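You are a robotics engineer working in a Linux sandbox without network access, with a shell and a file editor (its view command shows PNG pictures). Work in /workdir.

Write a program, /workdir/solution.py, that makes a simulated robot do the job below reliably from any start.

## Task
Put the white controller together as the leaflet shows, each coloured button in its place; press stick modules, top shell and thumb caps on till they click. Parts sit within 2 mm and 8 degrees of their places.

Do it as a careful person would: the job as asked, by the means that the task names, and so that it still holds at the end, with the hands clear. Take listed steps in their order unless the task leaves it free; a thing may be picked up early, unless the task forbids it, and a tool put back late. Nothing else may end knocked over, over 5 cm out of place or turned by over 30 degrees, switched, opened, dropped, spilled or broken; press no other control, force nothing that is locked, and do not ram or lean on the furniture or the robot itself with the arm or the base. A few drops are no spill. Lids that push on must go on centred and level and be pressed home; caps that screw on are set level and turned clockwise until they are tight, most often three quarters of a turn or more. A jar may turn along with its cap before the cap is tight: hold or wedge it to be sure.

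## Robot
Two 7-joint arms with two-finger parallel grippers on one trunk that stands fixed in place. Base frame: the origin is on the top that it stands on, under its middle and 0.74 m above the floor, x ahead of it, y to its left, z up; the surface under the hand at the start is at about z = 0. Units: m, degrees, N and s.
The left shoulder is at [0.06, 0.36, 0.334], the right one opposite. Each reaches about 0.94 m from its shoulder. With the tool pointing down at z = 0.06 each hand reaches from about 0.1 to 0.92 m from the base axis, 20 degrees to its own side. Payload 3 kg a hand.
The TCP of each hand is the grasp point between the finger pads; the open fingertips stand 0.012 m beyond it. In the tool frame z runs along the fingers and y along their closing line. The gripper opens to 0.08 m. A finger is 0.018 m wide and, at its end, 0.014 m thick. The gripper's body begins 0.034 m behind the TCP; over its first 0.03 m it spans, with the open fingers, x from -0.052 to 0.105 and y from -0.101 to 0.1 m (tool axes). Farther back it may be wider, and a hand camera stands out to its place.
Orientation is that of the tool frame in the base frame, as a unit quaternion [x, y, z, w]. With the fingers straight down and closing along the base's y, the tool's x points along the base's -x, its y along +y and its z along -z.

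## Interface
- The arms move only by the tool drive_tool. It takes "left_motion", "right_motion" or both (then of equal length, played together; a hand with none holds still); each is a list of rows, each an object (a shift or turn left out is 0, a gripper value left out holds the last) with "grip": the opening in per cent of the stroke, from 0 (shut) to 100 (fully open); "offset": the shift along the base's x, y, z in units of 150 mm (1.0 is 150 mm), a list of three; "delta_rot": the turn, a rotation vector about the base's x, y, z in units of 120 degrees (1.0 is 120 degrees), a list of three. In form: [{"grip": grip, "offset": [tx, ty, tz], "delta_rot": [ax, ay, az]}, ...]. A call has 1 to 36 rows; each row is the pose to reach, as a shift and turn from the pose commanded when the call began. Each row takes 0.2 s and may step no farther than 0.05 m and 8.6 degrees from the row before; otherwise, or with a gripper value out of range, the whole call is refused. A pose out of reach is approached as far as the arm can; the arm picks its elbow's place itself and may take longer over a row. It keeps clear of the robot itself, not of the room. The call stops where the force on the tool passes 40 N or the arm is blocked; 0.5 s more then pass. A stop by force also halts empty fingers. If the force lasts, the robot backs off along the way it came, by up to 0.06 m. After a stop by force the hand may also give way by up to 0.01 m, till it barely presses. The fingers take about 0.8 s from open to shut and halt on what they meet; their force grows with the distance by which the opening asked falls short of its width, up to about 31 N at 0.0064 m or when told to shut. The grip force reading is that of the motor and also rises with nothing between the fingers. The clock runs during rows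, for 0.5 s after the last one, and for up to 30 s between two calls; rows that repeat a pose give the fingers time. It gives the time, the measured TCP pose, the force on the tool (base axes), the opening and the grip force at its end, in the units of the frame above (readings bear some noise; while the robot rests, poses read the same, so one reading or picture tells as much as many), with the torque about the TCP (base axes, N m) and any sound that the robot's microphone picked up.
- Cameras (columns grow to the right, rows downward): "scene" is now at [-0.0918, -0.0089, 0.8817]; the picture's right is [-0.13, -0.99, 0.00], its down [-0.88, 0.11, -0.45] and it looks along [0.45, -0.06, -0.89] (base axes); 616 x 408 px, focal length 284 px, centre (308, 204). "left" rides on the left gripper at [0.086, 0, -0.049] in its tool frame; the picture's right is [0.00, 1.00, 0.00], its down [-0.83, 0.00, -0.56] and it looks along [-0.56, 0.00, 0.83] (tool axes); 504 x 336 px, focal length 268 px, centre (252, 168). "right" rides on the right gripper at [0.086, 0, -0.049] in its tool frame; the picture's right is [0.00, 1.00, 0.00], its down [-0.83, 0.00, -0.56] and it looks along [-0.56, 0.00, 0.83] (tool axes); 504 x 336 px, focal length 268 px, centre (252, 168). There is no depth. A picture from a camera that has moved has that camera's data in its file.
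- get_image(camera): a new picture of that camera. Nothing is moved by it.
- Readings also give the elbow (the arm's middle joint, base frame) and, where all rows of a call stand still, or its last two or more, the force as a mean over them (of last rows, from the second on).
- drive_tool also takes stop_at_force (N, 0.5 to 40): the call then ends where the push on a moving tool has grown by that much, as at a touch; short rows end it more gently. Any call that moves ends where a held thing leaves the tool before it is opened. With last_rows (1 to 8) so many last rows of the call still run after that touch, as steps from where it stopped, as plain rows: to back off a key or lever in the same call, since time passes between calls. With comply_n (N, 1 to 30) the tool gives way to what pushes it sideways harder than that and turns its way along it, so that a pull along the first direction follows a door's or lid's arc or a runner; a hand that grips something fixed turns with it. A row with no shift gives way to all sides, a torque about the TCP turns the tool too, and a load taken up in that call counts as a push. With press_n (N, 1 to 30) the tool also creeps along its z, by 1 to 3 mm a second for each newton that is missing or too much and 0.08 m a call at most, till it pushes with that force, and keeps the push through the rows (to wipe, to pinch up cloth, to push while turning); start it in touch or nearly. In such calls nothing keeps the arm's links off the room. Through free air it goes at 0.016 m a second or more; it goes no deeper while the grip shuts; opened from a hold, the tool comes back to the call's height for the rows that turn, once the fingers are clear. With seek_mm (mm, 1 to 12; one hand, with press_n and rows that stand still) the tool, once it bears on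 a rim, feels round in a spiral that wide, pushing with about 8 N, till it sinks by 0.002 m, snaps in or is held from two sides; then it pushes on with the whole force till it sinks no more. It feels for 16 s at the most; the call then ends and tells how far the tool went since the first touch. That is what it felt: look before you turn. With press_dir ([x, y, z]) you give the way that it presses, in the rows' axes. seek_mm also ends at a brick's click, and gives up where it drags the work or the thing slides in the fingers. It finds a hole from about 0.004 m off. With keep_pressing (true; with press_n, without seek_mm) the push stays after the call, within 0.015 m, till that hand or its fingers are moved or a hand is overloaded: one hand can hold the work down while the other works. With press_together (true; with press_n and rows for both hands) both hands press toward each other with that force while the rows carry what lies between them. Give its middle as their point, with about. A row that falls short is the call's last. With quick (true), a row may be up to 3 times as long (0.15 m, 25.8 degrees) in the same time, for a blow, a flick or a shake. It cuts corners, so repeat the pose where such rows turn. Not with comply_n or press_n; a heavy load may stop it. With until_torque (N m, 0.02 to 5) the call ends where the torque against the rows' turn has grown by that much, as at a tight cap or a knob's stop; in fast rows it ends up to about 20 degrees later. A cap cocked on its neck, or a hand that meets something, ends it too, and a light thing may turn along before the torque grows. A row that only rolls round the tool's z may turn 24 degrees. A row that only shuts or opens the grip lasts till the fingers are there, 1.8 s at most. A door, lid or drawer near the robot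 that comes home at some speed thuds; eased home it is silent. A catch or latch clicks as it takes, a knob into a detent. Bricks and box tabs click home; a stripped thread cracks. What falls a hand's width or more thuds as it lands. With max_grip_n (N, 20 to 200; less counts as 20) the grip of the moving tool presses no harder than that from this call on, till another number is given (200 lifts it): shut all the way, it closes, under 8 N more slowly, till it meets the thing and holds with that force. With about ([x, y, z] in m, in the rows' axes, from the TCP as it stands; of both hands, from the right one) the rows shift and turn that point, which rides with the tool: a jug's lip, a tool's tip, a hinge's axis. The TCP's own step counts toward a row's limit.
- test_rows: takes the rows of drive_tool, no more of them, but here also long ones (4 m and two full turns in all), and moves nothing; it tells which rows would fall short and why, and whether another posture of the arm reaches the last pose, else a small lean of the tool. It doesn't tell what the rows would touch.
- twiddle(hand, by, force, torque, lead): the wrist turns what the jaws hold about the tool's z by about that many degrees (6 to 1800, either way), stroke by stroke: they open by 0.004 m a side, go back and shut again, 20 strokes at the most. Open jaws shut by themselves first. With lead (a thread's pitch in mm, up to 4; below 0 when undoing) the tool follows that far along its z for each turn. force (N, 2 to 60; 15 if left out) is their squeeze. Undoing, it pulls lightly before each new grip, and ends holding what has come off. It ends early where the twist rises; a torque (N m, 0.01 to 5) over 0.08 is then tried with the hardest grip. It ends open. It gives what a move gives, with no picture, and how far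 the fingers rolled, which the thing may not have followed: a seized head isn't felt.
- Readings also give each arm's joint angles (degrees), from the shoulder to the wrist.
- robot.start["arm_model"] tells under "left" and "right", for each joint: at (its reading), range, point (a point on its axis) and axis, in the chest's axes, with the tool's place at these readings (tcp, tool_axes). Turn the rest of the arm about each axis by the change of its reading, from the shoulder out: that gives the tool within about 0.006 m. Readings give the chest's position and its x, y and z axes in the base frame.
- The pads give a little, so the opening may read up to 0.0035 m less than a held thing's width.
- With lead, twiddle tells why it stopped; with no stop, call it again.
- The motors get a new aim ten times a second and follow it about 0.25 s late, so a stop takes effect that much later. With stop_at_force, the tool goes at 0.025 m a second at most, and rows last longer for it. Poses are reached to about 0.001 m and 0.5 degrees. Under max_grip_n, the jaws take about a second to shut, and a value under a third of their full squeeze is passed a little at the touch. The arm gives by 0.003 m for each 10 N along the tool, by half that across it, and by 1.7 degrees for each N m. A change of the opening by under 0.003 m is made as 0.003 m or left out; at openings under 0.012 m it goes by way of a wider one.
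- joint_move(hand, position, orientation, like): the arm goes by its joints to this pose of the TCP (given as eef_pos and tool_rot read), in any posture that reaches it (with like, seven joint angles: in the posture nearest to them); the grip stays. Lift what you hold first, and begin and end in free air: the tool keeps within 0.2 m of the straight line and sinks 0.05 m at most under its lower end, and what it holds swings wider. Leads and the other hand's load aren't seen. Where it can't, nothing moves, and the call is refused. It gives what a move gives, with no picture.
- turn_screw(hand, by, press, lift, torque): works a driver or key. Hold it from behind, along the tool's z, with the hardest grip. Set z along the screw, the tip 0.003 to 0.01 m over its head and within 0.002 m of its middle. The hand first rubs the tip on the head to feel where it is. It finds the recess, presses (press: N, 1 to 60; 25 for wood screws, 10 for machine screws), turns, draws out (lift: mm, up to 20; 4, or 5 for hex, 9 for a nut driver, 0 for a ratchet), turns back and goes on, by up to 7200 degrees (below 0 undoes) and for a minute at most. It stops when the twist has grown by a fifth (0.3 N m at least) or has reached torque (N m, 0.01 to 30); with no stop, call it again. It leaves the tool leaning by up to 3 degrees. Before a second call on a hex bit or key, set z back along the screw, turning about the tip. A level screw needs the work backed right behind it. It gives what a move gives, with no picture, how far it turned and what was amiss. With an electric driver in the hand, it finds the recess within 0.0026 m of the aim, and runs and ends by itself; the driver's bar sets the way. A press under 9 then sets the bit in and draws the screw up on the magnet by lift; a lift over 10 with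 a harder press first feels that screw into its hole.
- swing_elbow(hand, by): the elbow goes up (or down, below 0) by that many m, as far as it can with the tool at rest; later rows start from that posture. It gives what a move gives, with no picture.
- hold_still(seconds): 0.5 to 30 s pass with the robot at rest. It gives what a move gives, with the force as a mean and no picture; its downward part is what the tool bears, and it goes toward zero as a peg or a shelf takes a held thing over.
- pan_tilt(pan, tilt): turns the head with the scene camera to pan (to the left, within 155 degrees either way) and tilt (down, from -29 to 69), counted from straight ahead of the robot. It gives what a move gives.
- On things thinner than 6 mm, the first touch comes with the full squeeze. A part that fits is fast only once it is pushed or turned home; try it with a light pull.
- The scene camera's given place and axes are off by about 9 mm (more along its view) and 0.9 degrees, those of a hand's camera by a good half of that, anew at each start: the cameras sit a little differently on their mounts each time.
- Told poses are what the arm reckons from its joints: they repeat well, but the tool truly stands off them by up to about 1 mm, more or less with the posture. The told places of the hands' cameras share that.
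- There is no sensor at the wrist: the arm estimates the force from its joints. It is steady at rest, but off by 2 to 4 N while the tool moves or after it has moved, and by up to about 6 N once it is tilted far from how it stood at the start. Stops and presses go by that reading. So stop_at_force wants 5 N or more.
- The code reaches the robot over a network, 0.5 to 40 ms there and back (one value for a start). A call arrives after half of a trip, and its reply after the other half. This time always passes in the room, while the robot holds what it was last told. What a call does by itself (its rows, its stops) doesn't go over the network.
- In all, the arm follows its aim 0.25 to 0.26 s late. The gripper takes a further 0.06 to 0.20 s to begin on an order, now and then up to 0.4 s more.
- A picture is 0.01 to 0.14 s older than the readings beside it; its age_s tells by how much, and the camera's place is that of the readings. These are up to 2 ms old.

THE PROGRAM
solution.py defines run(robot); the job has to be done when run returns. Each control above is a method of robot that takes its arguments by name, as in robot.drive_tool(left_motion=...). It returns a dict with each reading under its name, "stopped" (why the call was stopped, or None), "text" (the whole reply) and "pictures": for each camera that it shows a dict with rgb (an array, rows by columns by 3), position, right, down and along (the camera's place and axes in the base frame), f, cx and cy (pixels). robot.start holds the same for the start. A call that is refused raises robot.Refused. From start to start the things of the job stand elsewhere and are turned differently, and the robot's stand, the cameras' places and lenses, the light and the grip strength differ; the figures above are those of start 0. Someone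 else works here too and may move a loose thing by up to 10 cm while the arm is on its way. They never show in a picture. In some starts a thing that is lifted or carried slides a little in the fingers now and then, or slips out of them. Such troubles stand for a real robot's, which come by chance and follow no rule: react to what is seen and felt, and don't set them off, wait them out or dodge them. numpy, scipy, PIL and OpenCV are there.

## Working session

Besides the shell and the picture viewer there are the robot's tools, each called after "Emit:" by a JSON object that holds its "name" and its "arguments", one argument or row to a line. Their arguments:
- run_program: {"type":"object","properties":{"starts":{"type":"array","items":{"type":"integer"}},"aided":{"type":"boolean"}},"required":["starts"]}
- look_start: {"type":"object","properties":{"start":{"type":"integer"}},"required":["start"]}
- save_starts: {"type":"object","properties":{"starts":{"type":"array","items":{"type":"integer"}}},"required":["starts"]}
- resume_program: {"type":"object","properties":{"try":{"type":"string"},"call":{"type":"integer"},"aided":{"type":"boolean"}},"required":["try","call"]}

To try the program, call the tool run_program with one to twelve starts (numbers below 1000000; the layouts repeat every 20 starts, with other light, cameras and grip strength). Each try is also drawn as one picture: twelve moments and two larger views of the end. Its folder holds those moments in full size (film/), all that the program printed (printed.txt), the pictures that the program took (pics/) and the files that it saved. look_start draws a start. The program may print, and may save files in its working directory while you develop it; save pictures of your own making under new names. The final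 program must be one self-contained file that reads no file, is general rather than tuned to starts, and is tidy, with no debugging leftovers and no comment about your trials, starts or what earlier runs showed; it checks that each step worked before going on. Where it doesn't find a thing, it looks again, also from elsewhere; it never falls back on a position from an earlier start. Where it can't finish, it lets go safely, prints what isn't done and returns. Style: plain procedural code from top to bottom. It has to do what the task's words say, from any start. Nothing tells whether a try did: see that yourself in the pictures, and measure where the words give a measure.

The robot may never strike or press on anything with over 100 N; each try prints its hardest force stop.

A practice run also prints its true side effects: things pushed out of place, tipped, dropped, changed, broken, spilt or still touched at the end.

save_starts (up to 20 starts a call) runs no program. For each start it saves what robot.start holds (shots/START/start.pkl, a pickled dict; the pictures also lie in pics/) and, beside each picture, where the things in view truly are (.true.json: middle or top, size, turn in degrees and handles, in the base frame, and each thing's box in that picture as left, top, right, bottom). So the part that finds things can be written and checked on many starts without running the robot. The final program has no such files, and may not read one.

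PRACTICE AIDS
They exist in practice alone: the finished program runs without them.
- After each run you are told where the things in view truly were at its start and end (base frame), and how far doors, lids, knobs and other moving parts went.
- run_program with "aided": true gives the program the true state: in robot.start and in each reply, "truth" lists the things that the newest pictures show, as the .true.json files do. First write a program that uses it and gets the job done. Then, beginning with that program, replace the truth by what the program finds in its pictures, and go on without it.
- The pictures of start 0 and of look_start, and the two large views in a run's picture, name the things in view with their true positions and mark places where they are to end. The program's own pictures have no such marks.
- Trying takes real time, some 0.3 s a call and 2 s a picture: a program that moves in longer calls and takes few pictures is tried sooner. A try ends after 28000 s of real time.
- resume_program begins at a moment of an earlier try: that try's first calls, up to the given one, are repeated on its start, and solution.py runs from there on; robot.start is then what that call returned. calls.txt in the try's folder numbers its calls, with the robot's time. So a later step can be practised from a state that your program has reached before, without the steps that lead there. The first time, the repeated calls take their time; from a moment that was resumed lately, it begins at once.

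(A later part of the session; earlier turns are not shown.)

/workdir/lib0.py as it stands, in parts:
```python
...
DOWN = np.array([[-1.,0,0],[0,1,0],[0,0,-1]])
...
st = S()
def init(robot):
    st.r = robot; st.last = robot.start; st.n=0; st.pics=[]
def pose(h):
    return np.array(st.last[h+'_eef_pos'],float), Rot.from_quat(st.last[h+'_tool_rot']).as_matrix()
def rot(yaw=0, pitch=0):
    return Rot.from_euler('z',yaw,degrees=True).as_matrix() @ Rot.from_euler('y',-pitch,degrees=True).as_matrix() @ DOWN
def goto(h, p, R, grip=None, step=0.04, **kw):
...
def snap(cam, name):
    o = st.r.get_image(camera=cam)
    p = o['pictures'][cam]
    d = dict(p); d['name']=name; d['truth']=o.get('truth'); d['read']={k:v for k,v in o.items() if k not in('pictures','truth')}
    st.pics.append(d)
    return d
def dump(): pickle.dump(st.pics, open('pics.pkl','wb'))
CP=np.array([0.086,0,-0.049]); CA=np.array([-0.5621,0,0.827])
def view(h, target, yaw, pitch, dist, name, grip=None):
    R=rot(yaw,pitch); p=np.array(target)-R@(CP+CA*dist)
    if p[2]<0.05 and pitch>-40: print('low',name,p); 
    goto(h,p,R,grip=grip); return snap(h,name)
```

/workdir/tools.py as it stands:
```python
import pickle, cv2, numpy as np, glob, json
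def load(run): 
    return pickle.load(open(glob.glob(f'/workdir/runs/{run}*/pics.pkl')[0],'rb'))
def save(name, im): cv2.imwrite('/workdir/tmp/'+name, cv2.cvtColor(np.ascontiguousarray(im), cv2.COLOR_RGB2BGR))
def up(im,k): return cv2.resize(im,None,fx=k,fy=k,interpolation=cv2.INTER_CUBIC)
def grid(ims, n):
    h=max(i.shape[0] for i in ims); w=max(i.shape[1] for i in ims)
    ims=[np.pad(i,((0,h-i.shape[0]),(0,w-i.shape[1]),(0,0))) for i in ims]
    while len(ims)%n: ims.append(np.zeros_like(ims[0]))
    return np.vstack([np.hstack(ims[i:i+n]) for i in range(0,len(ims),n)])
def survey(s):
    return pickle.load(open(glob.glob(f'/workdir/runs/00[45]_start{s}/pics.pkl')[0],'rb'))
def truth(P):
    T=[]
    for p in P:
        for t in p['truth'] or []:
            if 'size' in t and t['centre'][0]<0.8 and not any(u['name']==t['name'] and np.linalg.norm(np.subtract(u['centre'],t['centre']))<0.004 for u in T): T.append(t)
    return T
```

View /workdir/tmp/a.png

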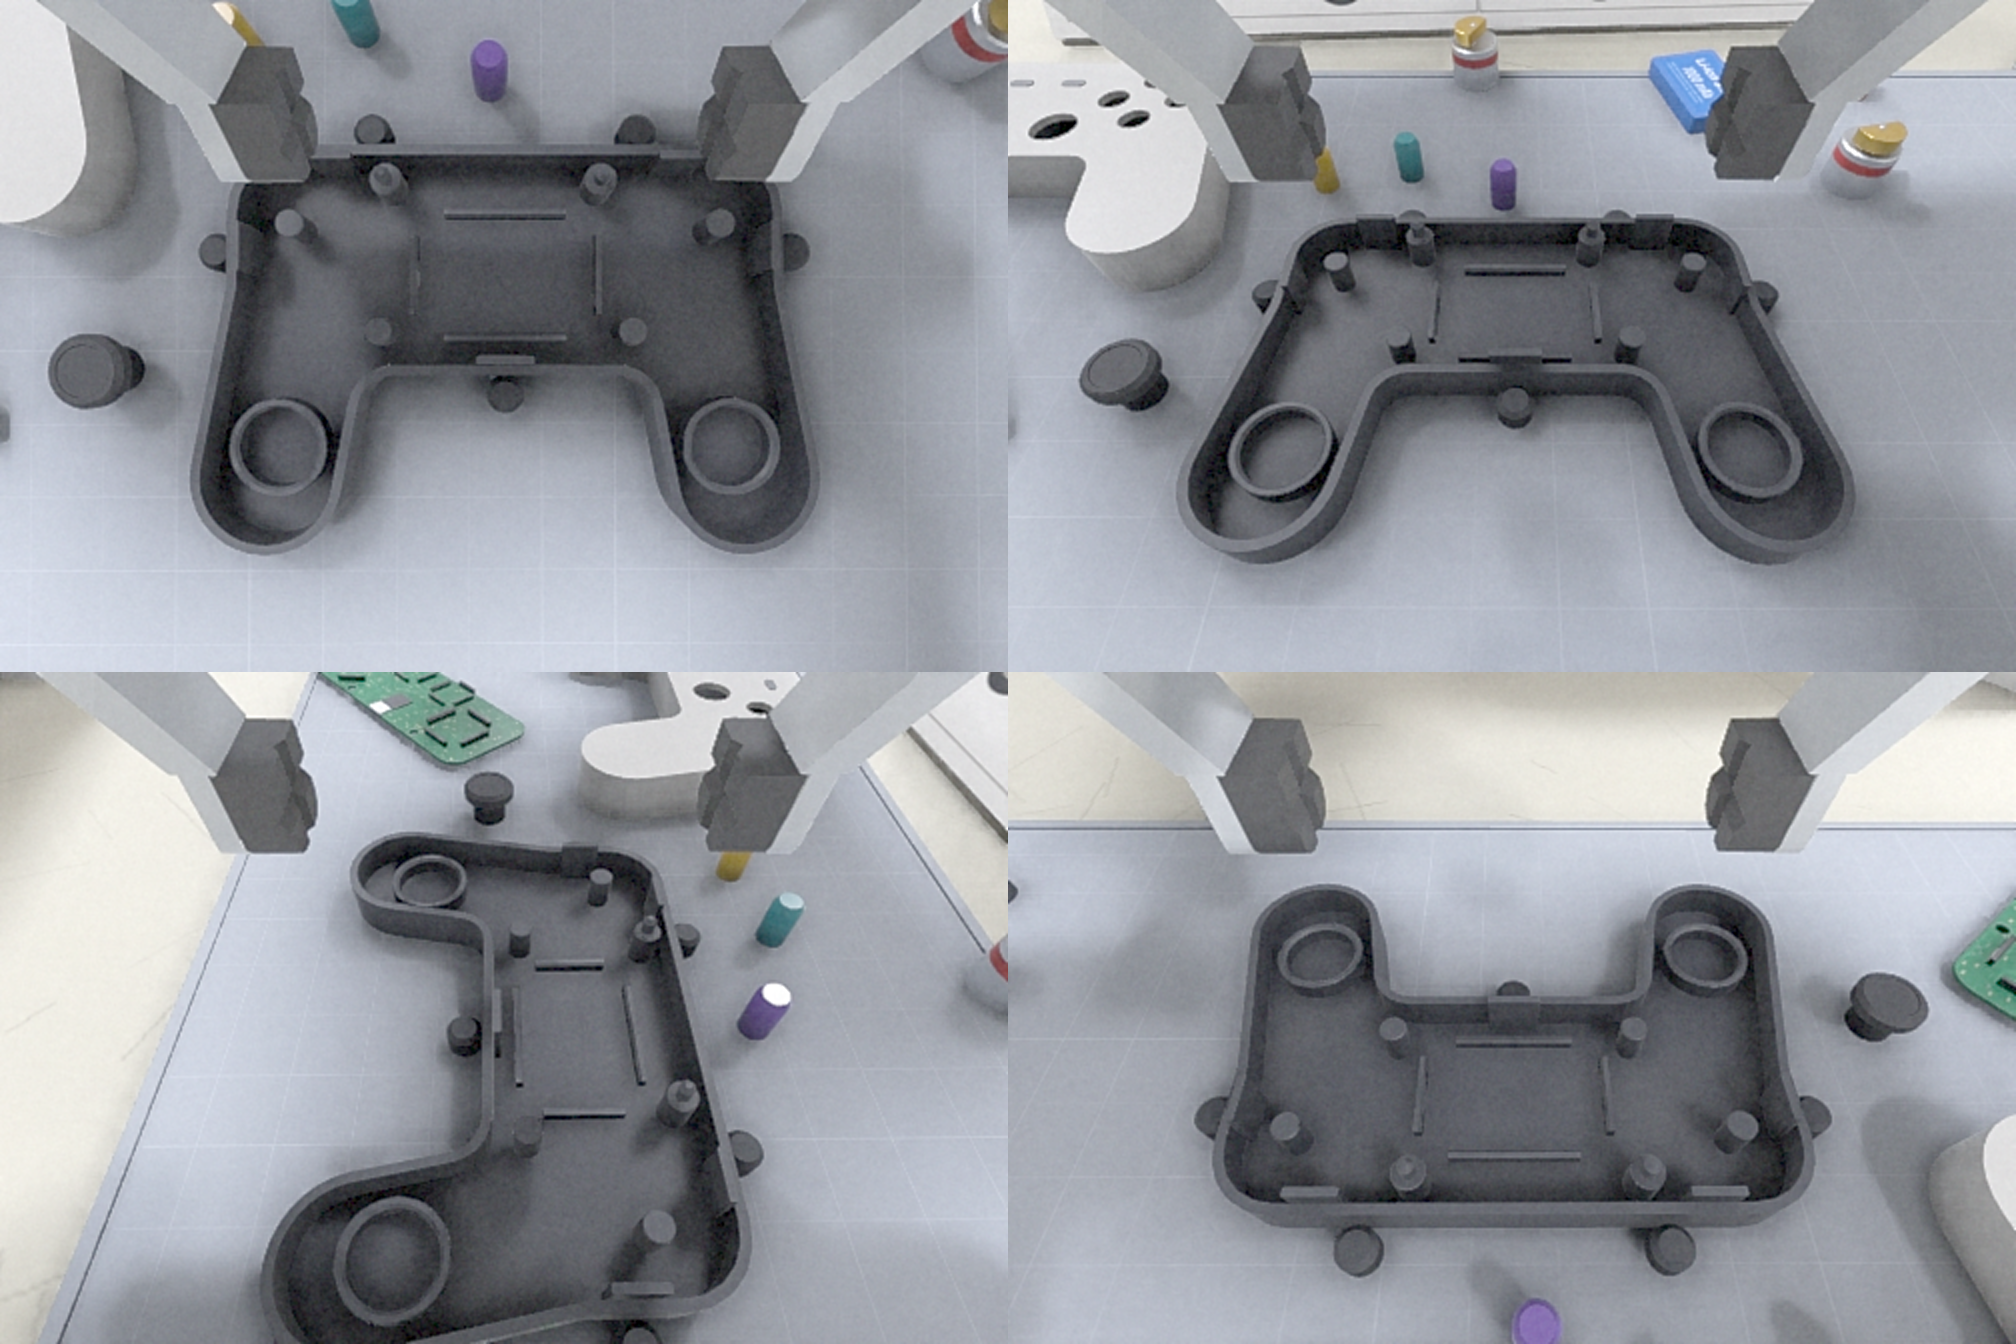

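```bash
cd /workdir; python3 - <<'EOF'
s=open('lib0.py').read()
s=s[:s.index('CP=np')]
s+='''CP=np.array([0.086,0,-0.049]); CA=np.array([-0.5621,0,0.827])
def view(h, target, yaw, pitch, dist, name, grip=None, zmin=0.052):
    R=rot(yaw,pitch); p=np.array(target)-R@(CP+CA*dist)
    if p[2]<zmin: p=p-R@CA*(zmin-p[2])/abs((R@CA)[2])
    goto(h,p,R,grip=grip); st.last=st.r.hold_still(seconds=0.7); l=st.last
    d=snap(h,name); d['tcp']=pose(h); d['cam']=h; d['joints']=l[h+'_joint angles']; return d
'''
open('lib0.py','w').write(s)
EOF
cat lib0.py > solution.py; cat >> solution.py <<'EOF'
def run(robot):
    init(robot)
    goto('left',[0.35,0.50,0.35],rot())
    goto('right',[0.36,-0.10,0.30],rot())
    def ring(c,name,d,yaws,top=True):
        if top: view('right',c,0,-34,d,name)
        for y in yaws: view('right',c,y,0,d,name)
        goto('right',pose('right')[0]+[0,0,0.03],pose('right')[1])
        goto('right',[c[0],c[1],0.12],rot(0))
    ring([0.316,0.03,0.02],'shell',0.16,(0,-90,45,90,135,180))
    for y in (-0.015,0.075):
        ring([0.33,y,0.02],'shell',0.11,(0,90,180))
    ring([0.285,-0.025,0.02],'shell',0.11,(0,))
    ring([0.398,0.21,0.026],'top',0.15,(0,90,))
    ring([0.41,0.175,0.026],'top',0.10,(0,90,))
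    ring([0.41,0.24,0.026],'top',0.10,(0,90,))
    ring([0.272,0.227,0.009],'board',0.13,(0,39,129))
    ring([0.292,0.202,0.009],'board',0.10,(39,129))
    ring([0.252,0.252,0.009],'board',0.10,(39,129))
    ring([0.399,-0.095,0.019],'motor',0.10,(0,90,180))
    ring([0.454,-0.05,0.015],'bat',0.11,(0,))
    ring([0.397,0.085,0.016],'but',0.10,(0,))
    ring([0.31,-0.16,0.016],'mod',0.10,(0,-70,70,140))
    ring([0.257,-0.15,0.016],'cap',0.10,(0,90))
    ring([0.196,-0.236,0.012],'dpad',0.10,(0,45,90))
    ring([0.482,-0.224,0.012],'pad',0.10,(0,45))
    for t in ([0.55,-0.02,0.05],[0.575,0.10,0.12],[0.60,0.09,0.19],[0.60,-0.10,0.19],[0.575,0.2,0.12],[0.575,0.0,0.12]):
        view('right',t,0,29,0.16,'leaf')
    dump()
EOF
```

```text
(no output)
```

Emit:
{"name": "run_program", "arguments": {
  "starts": [0]
}}

```text
start 0: the program ran to its end; ended at 204 s after 231 calls; force stops 0; side effects: none; picture: runs/007_start0/film.png
truly, at the start (base frame, m): rumble motor middle [0.468, 0.047, 0.019], turned 63.0 degrees; rumble motor middle [0.399, -0.095, 0.019], turned -167.0 degrees; controller battery middle [0.454, -0.05, 0.011], turned -166.0 degrees; controller board middle [0.272, 0.227, 0.011], turned 129.0 degrees; button pad middle [0.482, -0.224, 0.009], turned -94.0 degrees; direction pad middle [0.196, -0.236, 0.009], turned -86.0 degrees; stick module middle [0.3, -0.138, 0.015], turned -66.0 degrees; top shell middle [0.398, 0.21, 0.016], turned -90.0 degrees; controller leaflet middle [0.614, 0.052, 0.133], turned -87.0 degrees; seal tester power switch middle [0.855, -0.156, 0.198], turned to -12.0 degrees (shut -12.0, open 12.0); seal tester test button middle [0.9, -0.157, 0.198], slid to -0.0 (shut 0.0, open 0.003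); work tray middle [0.345, 0.03, 0.008], turned -90.0 degrees; lower shell middle [0.316, 0.03, 0.017], turned -90.0 degrees; phone middle [0.95, 0.0, 0.145], turned 87.0 degrees; seal tester middle [0.95, -0.296, 0.197], turned -180.0 degrees
truly, at the end (base frame, m): rumble motor middle [0.468, 0.047, 0.019], turned 63.0 degrees; rumble motor middle [0.399, -0.095, 0.019], turned -167.0 degrees; controller battery middle [0.454, -0.05, 0.011], turned -166.0 degrees; controller board middle [0.272, 0.227, 0.011], turned 129.0 degrees; button pad middle [0.482, -0.224, 0.009], turned -94.0 degrees; yellow button middle [0.397, 0.1, 0.016], turned -143.0 degrees; purple button middle [0.388, 0.034, 0.016], turned 165.0 degrees; orange button middle [0.456, -0.118, 0.016], turned -125.0 degrees; teal button middle [0.403, 0.069, 0.016], turned -32.0 degrees; direction pad middle [0.196, -0.236, 0.009], turned -86.0 degrees; stick module middle [0.323, -0.181, 0.015], turned -135.0 degrees; stick module middle [0.3, -0.138, 0.015], turned -66.0 degrees; top shell middle [0.398, 0.21, 0.016], turned -90.0 degrees; thumb cap middle [0.257, -0.15, 0.014], turned -90.0 degrees; lower shell middle [0.316, 0.03, 0.017], turned -90.0 degrees; work tray middle [0.345, 0.03, 0.008], turned -90.0 degrees
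truly, parts that move: seal tester power switch turns from -12 (shut) to 12 (open) degrees: -12 at the start, -12 to -12 on the way, -12 at the end; seal tester test button slides from 0 (shut) to 3 (open) mm: -0 at the start, -0 to -0 on the way, -0 at the end
```

```bash
cd /workdir; python3 -c "
from tools import *
P=load('007')
print([(i,p['name']) for i,p in enumerate(P)])
save('a.png',grid([up(p['rgb'][::-1,::-1][70:300,100:400],2.2) for p in P if p['name']=='leaf'],3))
"
```

```text
[(0, 'shell'), (1, 'shell'), (2, 'shell'), (3, 'shell'), (4, 'shell'), (5, 'shell'), (6, 'shell'), (7, 'shell'), (8, 'shell'), (9, 'shell'), (10, 'shell'), (11, 'shell'), (12, 'shell'), (13, 'shell'), (14, 'shell'), (15, 'shell'), (16, 'shell'), (17, 'top'), (18, 'top'), (19, 'top'), (20, 'top'), (21, 'top'), (22, 'top'), (23, 'top'), (24, 'top'), (25, 'top'), (26, 'board'), (27, 'board'), (28, 'board'), (29, 'board'), (30, 'board'), (31, 'board'), (32, 'board'), (33, 'board'), (34, 'board'), (35, 'board'), (36, 'motor'), (37, 'motor'), (38, 'motor'), (39, 'motor'), (40, 'bat'), (41, 'bat'), (42, 'but'), (43, 'but'), (44, 'mod'), (45, 'mod'), (46, 'mod'), (47, 'mod'), (48, 'mod'), (49, 'cap'), (50, 'cap'), (51, 'cap'), (52, 'dpad'), (53, 'dpad'), (54, 'dpad'), (55, 'dpad'), (56, 'pad'), (57, 'pad'), (58, 'pad'), (59, 'leaf'), (60, 'leaf'), (61, 'leaf'), (62, 'leaf'), (63, 'leaf'), (64, 'leaf')]
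```

View /workdir/tmp/a.png

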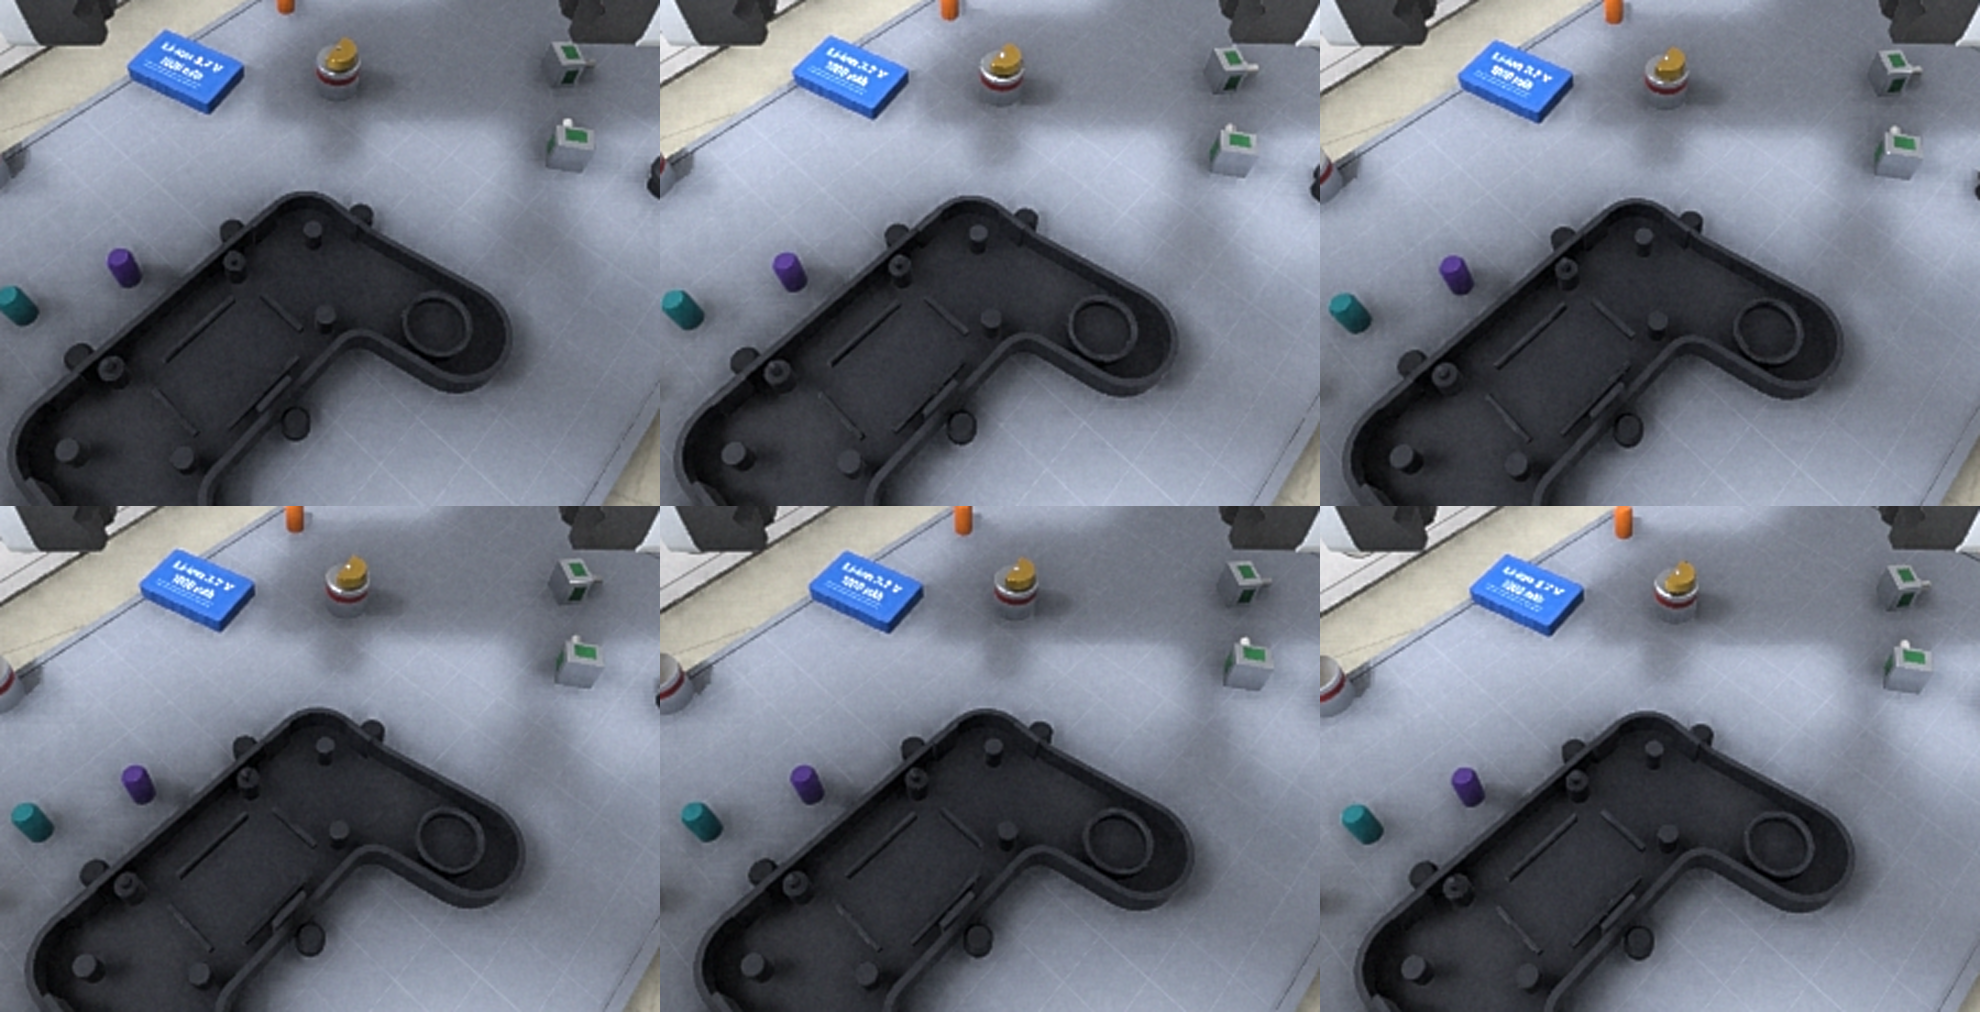

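```bash
cd /workdir; python3 -c "
from tools import *
from scipy.spatial.transform import Rotation as Rot
from lib0 import DOWN
P=load('007')
for i,p in enumerate(P):
    if i%3==0 or i>48: print(i,p['name'],p['tcp'][0],Rot.from_matrix(p['tcp'][1]@DOWN.T).as_euler('ZYX',degrees=True).round(0),p['joints'])
"
```

```text
0 shell [0.3597 0.0301 0.0911] [ 0. 34.  0.] [30.3, 27.2, 15.1, 120.4, 19.6, 59.7, 31.4]
3 shell [0.3133 0.0276 0.1036] [45.  0.  0.] [92.1, 13.8, -32.6, 144.1, 17.6, 25.3, -0.7]
6 shell [0.3197 0.0301 0.1038] [180.   0.   0.] [68.1, 12.3, -10.9, 143.4, 5.5, 24.6, -127.6]
9 shell [0.3301 0.0088 0.0616] [90. -0.  0.] [69.1, 18.3, -12.9, 144.5, 14.1, 18.0, -46.6]
12 shell [0.3545 0.0754 0.0619] [-0.  0.  0.] [74.4, 25.9, -16.5, 131.0, 17.2, 24.9, 43.8]
15 shell [0.324  0.0743 0.1124] [-45.   0.   0.] [-21.3, 79.5, 84.6, 129.1, -85.3, 79.1, -208.4]
18 top [0.3233 0.0742 0.1417] [-44.   0.   0.] [-21.9, 91.8, 92.5, 129.2, -89.9, 92.9, -208.6]
21 top [0.3223 0.0777 0.1697] [-44.  -0.   0.] [-19.9, 98.3, 98.4, 128.3, -91.5, 101.6, -208.7]
24 top [0.321  0.0819 0.1974] [-43.  -0.   0.] [-17.7, 98.4, 102.4, 126.7, -89.7, 105.3, -208.6]
27 board [0.3174 0.0889 0.2214] [-43.  -0.   0.] [-15.0, 98.6, 105.8, 124.9, -88.4, 108.1, -208.4]
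30 board [0.3119 0.0939 0.2455] [-42.  -0.   0.] [-12.4, 98.7, 109.1, 123.3, -87.0, 111.1, -208.4]
33 board [0.3071 0.0983 0.2693] [-40.  -0.  -0.] [-9.8, 98.7, 112.4, 121.5, -85.7, 113.8, -208.9]
36 motor [0.3018 0.1011 0.2919] [-40.  -0.   0.] [-7.2, 98.9, 115.6, 119.9, -85.0, 116.7, -208.7]
39 motor [0.3293 0.0275 0.1848] [-101.   -0.   -0.] [-31.1, 80.3, 95.7, 135.2, -78.8, 87.1, -154.8]
42 but [0.3559 0.0221 0.1865] [-72.   3.  -3.] [-33.6, 82.7, 95.5, 132.6, -77.2, 86.3, -188.9]
45 mod [0.3708 0.0377 0.177 ] [-51.   3.  -2.] [-28.0, 98.7, 99.2, 128.1, -88.2, 101.1, -208.9]
48 mod [0.357  0.0077 0.1544] [-54.   2.  -2.] [-34.8, 94.1, 94.5, 134.7, -87.1, 94.8, -206.3]
49 cap [0.3538 0.0061 0.1641] [-52.   2.  -2.] [-34.7, 92.9, 95.6, 135.0, -85.4, 95.0, -207.7]
50 cap [0.3526 0.0054 0.1633] [-52.   2.  -2.] [-34.7, 93.2, 95.6, 135.1, -85.6, 95.4, -207.6]
51 cap [0.3521 0.0049 0.1632] [-51.   2.  -2.] [-34.7, 94.3, 95.9, 135.2, -86.2, 96.4, -207.8]
52 dpad [ 0.3448 -0.0015  0.1615] [-50.   2.  -2.] [-35.4, 98.6, 96.7, 137.0, -88.3, 100.1, -208.6]
53 dpad [ 0.3411 -0.0032  0.1603] [-49.   2.  -2.] [-35.7, 98.6, 96.5, 137.6, -88.3, 100.0, -209.0]
54 dpad [ 0.338  -0.0037  0.159 ] [-49.   2.  -2.] [-35.7, 98.5, 96.3, 138.0, -88.3, 99.9, -208.8]
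55 dpad [ 0.3356 -0.0039  0.1585] [-49.   2.  -2.] [-35.7, 98.5, 96.2, 138.3, -88.3, 99.8, -208.6]
56 pad [ 0.3291 -0.0038  0.1577] [-48.   2.  -2.] [-35.8, 98.4, 96.0, 138.9, -88.1, 99.5, -208.6]
57 pad [ 0.3278 -0.004   0.1561] [-48.   2.  -2.] [-35.8, 98.3, 95.7, 139.1, -88.1, 99.3, -208.7]
58 pad [ 0.3267 -0.0042  0.1557] [-48.   2.  -2.] [-35.8, 98.3, 95.7, 139.2, -88.1, 99.3, -208.7]
59 leaf [ 0.3239 -0.0037  0.1554] [-47.   2.  -2.] [-35.7, 98.6, 95.7, 139.6, -88.4, 99.5, -208.8]
60 leaf [ 0.3249 -0.0017  0.1563] [-47.   1.  -2.] [-34.9, 98.1, 95.9, 139.0, -88.2, 99.9, -208.5]
61 leaf [ 0.3262 -0.0006  0.1574] [-47.   1.  -2.] [-34.6, 98.6, 96.2, 138.9, -88.8, 100.5, -208.4]
62 leaf [ 0.3269 -0.0008  0.1582] [-47.   1.  -2.] [-34.6, 98.5, 96.3, 138.8, -88.7, 100.5, -208.6]
63 leaf [0.3282 0.0011 0.1583] [-47.   1.  -2.] [-34.2, 98.2, 96.3, 138.6, -89.0, 100.5, -208.9]
64 leaf [0.3281 0.0017 0.1587] [-47.   0.  -2.] [-33.8, 98.2, 96.5, 138.3, -89.0, 101.0, -208.7]
```

```bash
cd /workdir; cat > lib1.py <<'EOF'
import numpy as np, pickle
from types import SimpleNamespace
from scipy.spatial.transform import Rotation as Rot
DOWN = np.diag([-1., 1, -1])
SIDE = {'left': 1, 'right': -1}
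st = SimpleNamespace(pics=[])
def init(robot):
    st.r = robot; st.last = robot.start
    st.aim = {h: pose(h) for h in SIDE}
def pose(h):
    return np.array(st.last[h+'_eef_pos'],float), Rot.from_quat(st.last[h+'_tool_rot']).as_matrix()
def turn(v): return Rot.from_rotvec(v, degrees=True).as_matrix()
def rot(yaw=0, pitch=0):
    return turn([0,0,yaw]) @ turn([0,-pitch,0]) @ DOWN
def wrist_middle(h, p):
    return np.degrees(np.arctan2(p[1]-0.36*SIDE[h], p[0]-0.06)) - 45*SIDE[h]
def wrap(a, period=360): return (a+period/2) % period - period/2
def split(h, p, R):
    z = R[:,2]; ax = np.cross([0,0,-1.], z); s = np.linalg.norm(ax)
    lean = ax/max(s,1e-12)*np.degrees(np.arctan2(s,-z[2]))
    M = turn(lean).T @ R @ DOWN
    mid = wrist_middle(h,p)
    return lean, mid + wrap(np.degrees(np.arctan2(M[1,0],M[0,0]))-mid)
def goto(h, p, R, grip=None, step=0.045, dwell=0, **kw):
    p0,R0 = st.aim[h]; p=np.array(p,float)
    l0,y0 = split(h,p0,R0); l1,y1 = split(h,p,R)
    n = int(max(1,np.ceil(np.linalg.norm(p-p0)/step), np.ceil(np.hypot(np.linalg.norm(l1-l0),y1-y0)/7.8)))
    way=[(p0+(p-p0)*t, turn(l0+(l1-l0)*t)@turn([0,0,y0+(y1-y0)*t])@DOWN) for t in np.arange(1,n+1)/n]
    way+= way[-1:]*dwell
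    for k in range(0,len(way),22):
        p0,R0=st.aim[h]; rows=[]
        for q,Q in way[k:k+22]:
            r={'offset':list((q-p0)/0.15),'delta_rot':list(Rot.from_matrix(Q@R0.T).as_rotvec(degrees=True)/120)}
            if grip is not None: r['grip']=grip
            rows.append(r)
        st.last = st.r.drive_tool(**{h+'_motion':rows}, **kw)
        st.aim[h]=(q,Q)
        if st.last['stopped']:
            print('stopped',st.last['stopped']); st.aim[h]=pose(h); break
    return st.last
def err(h):
    p,R=pose(h); return ((p-st.aim[h][0])*1000).round(1), Rot.from_matrix(R@st.aim[h][1].T).as_rotvec(degrees=True).round(2)
def snap(cam, name):
    o = st.r.get_image(camera=cam)
    d = dict(o['pictures'][cam]); d['name']=name; d['truth']=o.get('truth'); d['cam']=cam
    d['read']={k:v for k,v in st.last.items() if k not in ('pictures','truth')}
    if cam!='scene': d['tcp']=pose(cam)
    st.pics.append(d)
    return d
def dump(): pickle.dump(st.pics, open('pics.pkl','wb'))
CP=np.array([0.086,0,-0.049]); CA=np.array([-0.5621,0,0.827])
def view(h, target, yaw, pitch, dist, name, grip=None, zmin=0.052):
    R=rot(yaw,pitch); p=np.array(target)-R@(CP+CA*dist)
    if p[2]<zmin: p=p-R@CA*(zmin-p[2])/abs((R@CA)[2])
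    goto(h,p,R,grip=grip,dwell=3); print(name,err(h),st.last[h+'_joint angles'])
    return snap(h,name)
EOF
cat lib1.py > solution.py; cat >> solution.py <<'EOF'
def run(robot):
    init(robot)
    goto('left',[0.35,0.55,0.35],rot())
    goto('right',[0.36,-0.10,0.30],rot())
    def ring(c,name,d,yaws,top=True):
        if top: view('right',c,0,-34,d,name)
        for y in yaws: view('right',c,y,0,d,name)
    ring([0.316,0.03,0.02],'shell',0.16,(0,-45,45,90,135,180,225))
    for y in (-0.015,0.075):
        ring([0.33,y,0.02],'shell',0.11,(0,90,180))
    ring([0.398,0.21,0.026],'top',0.15,(0,90,))
    ring([0.41,0.175,0.026],'top',0.10,(0,90,))
    ring([0.41,0.24,0.026],'top',0.10,(0,90,))
    ring([0.272,0.227,0.009],'board',0.13,(0,39,129,219))
    ring([0.292,0.202,0.009],'board',0.10,(39,129))
    ring([0.252,0.252,0.009],'board',0.10,(39,129))
    ring([0.399,-0.095,0.019],'motor',0.10,(0,90,180))
    ring([0.454,-0.05,0.015],'bat',0.11,(0,))
    ring([0.397,0.085,0.016],'but',0.10,(0,))
    ring([0.31,-0.16,0.016],'mod',0.10,(0,-60,70,140))
    ring([0.257,-0.15,0.016],'cap',0.10,(0,90))
    ring([0.196,-0.236,0.012],'dpad',0.10,(0,45,90))
    ring([0.482,-0.224,0.012],'pad',0.10,(0,45))
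    goto('right',[0.42,-0.1,0.12],rot())
    for t in ([0.55,-0.02,0.05],[0.575,0.10,0.12],[0.60,0.09,0.19],[0.60,-0.10,0.19],[0.575,0.2,0.12],[0.575,0.0,0.12]):
        view('right',t,0,29,0.15,'leaf')
    goto('right',[0.33,0.03,0.10],rot(),dwell=3); print(err('right'))
    for d in ([0.3,0,0],[0.3,0,0],[-0.3,0,0],[0,0.3,0],[0,0.3,0],[0,-0.3,0],[0,0,-1],[0,0,-10],[0,0,-10],[0,0,20],[5,0,0],[-5,0,0]):
        goto('right',st.aim['right'][0]+np.array(d)/1000,rot()); print(d,err('right'),st.last['right_contact_force'])
    for k in range(3):
        st.last=robot.hold_still(seconds=1); print(err('right'),st.last['right_contact_force'])
    dump()
EOF
```

```text
(no output)
```

Emit:
{"name": "run_program", "arguments": {
  "starts": [0]
}}

```text
start 0: the program ran to its end; ended at 228 s after 154 calls; force stops 0; side effects: none; picture: runs/008_start0/film.png
truly, at the start (base frame, m): rumble motor middle [0.468, 0.047, 0.019], turned 63.0 degrees; rumble motor middle [0.399, -0.095, 0.019], turned -167.0 degrees; controller battery middle [0.454, -0.05, 0.011], turned -166.0 degrees; controller board middle [0.272, 0.227, 0.011], turned 129.0 degrees; button pad middle [0.482, -0.224, 0.009], turned -94.0 degrees; direction pad middle [0.196, -0.236, 0.009], turned -86.0 degrees; stick module middle [0.3, -0.138, 0.015], turned -66.0 degrees; top shell middle [0.398, 0.21, 0.016], turned -90.0 degrees; controller leaflet middle [0.614, 0.052, 0.133], turned -87.0 degrees; seal tester power switch middle [0.855, -0.156, 0.198], turned to -12.0 degrees (shut -12.0, open 12.0); seal tester test button middle [0.9, -0.157, 0.198], slid to -0.0 (shut 0.0, open 0.003); work tray middle [0.345, 0.03, 0.008], turned -90.0 degrees; lower shell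 middle [0.316, 0.03, 0.017], turned -90.0 degrees; phone middle [0.95, 0.0, 0.145], turned 87.0 degrees; seal tester middle [0.95, -0.296, 0.197], turned -180.0 degrees
truly, at the end (base frame, m): rumble motor middle [0.468, 0.047, 0.019], turned 63.0 degrees; rumble motor middle [0.399, -0.095, 0.019], turned -167.0 degrees; controller battery middle [0.454, -0.05, 0.011], turned -166.0 degrees; controller board middle [0.272, 0.227, 0.011], turned 129.0 degrees; button pad middle [0.482, -0.224, 0.008], turned -95.0 degrees; yellow button middle [0.397, 0.1, 0.016], turned -143.0 degrees; purple button middle [0.442, 0.035, 0.012], turned 94.0 degrees; orange button middle [0.456, -0.118, 0.016], turned -124.0 degrees; teal button middle [0.403, 0.069, 0.016], turned -32.0 degrees; stick module middle [0.322, -0.181, 0.015], turned -141.0 degrees; stick module middle [0.3, -0.138, 0.015], turned -75.0 degrees; top shell middle [0.398, 0.21, 0.016], turned -90.0 degrees; lower shell middle [0.316, 0.03, 0.017], turned -90.0 degrees; work tray middle [0.345, 0.03, 0.008], turned -90.0 degrees; controller leaflet middle [0.625, 0.05, 0.133], turned -85.0 degrees
truly, parts that move: seal tester power switch turns from -12 (shut) to 12 (open) degrees: -12 at the start, -12 to -12 on the way, -12 at the end; seal tester test button slides from 0 (shut) to 3 (open) mm: -0 at the start, -0 to -0 on the way, -0 at the end
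-31.5, -69.3, 104.6, 165.3, 83.9, 71.8, -87.4]
pad (array([-271.4,   13.5,   -0.7]), array([-26.75, -13.87,  71.33])) [-9.8, -56.8, 125.9, 173.7, 100.1, 28.7, -59.2]
pad (array([-268.6,    9. ,   -0.5]), array([-11.88, -27.12,  59.97])) [-6.0, -58.4, 129.3, 173.7, 133.3, 26.7, -111.9]
leaf (array([-213.8,  -64.3,  -47.2]), array([-65.89, -18.77,  66.66])) [-22.9, -71.5, 133.7, 157.8, 77.6, 0.2, -47.4]
leaf (array([-213.6,  -63.8,  -47.2]), array([-65.89, -18.77,  66.66])) [-31.5, -49.8, 103.0, 148.3, -40.8, 13.4, 29.5]
leaf (array([-214. ,  -64.1,  -47.3]), array([-65.78, -18.77,  66.71])) [-24.9, -43.4, 89.2, 150.2, -43.6, 16.2, 21.1]
leaf (array([-214.2,  -64.2,  -47.1]), array([-65.57, -18.68,  66.65])) [-24.3, -38.8, 107.1, 173.7, 74.5, -21.0, -77.6]
leaf (array([-201. , -220.5,  -11.3]), array([-65.67, -18.68,  66.51])) [-52.8, -40.2, 134.1, 137.1, 115.3, -32.8, -121.5]
leaf (array([-200.8, -200.3,  -10.8]), array([-65.51, -18.73,  66.76])) [-13.8, -71.3, 118.9, 171.1, 123.0, 10.3, -102.9]
(array([   9.5, -230.3,   75.5]), array([-47.93, -40.67,  82.93]))
[0.3, 0, 0] (array([   9.2, -230.3,   75.5]), array([-47.93, -40.67,  82.93])) [-0.3, -0.6, -1.2]
[0.3, 0, 0] (array([   8.9, -230.3,   75.5]), array([-47.93, -40.67,  82.93])) [-0.2, -0.6, -1.2]
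[-0.3, 0, 0] (array([   9.2, -230.3,   75.5]), array([-47.92, -40.79,  82.91])) [-0.3, -0.6, -1.1]
[0, 0.3, 0] (array([   9.2, -230.6,   75.5]), array([-47.92, -40.79,  82.91])) [-0.3, -0.6, -1.1]
[0, 0.3, 0] (array([   9.2, -230.9,   75.5]), array([-47.93, -40.67,  82.93])) [-0.3, -0.6, -1.2]
[0, -0.3, 0] (array([   9.2, -230.6,   75.5]), array([-47.92, -40.79,  82.91])) [-0.2, -0.6, -1.2]
[0, 0, -1] (array([   9.4, -230.7,   75.7]), array([-47.92, -40.79,  82.91])) [-0.3, -0.3, -1.8]
[0, 0, -10] (array([   9.3, -230.9,   75.9]), array([-47.93, -40.94,  82.8 ])) [-2.0, -1.4, -0.6]
[0, 0, -10] (array([   9.2, -230.7,   75.7]), array([-47.93, -40.94,  82.8 ])) [0.6, -0.5, -0.7]
[0, 0, 20] (array([   9.3, -230.9,   75.9]), array([-47.89, -40.64,  82.86])) [-0.7, -0.5, -0.6]
[5, 0, 0] (array([   9. , -230.2,   76. ]), array([-47.93, -40.67,  82.93])) [-0.1, -1.4, -1.5]
[-5, 0, 0] (array([   8.9, -230.6,   76.2]), array([-47.92, -40.79,  82.91])) [0.0, 0.5, -0.9]
(array([   9. , -230.6,   76.2]), array([-47.92, -40.79,  82.91])) [-0.1, 0.5, -0.9]
(array([   9. , -230.7,   76.2]), array([-47.92, -40.79,  82.91])) [0.1, 0.5, -0.9]
(array([   9. , -230.7,   76.2]), array([-47.92, -40.79,  82.91])) [0.0, 0.4, -0.9]
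```

```bash
cd /workdir; python3 -c "
from tools import *
P=load('008')
save('a.png',grid([up(p['rgb'][::-1,::-1][70:300,100:400],2.2) for p in P if p['name']=='leaf'],3))
"
```

```text
(no output)
```

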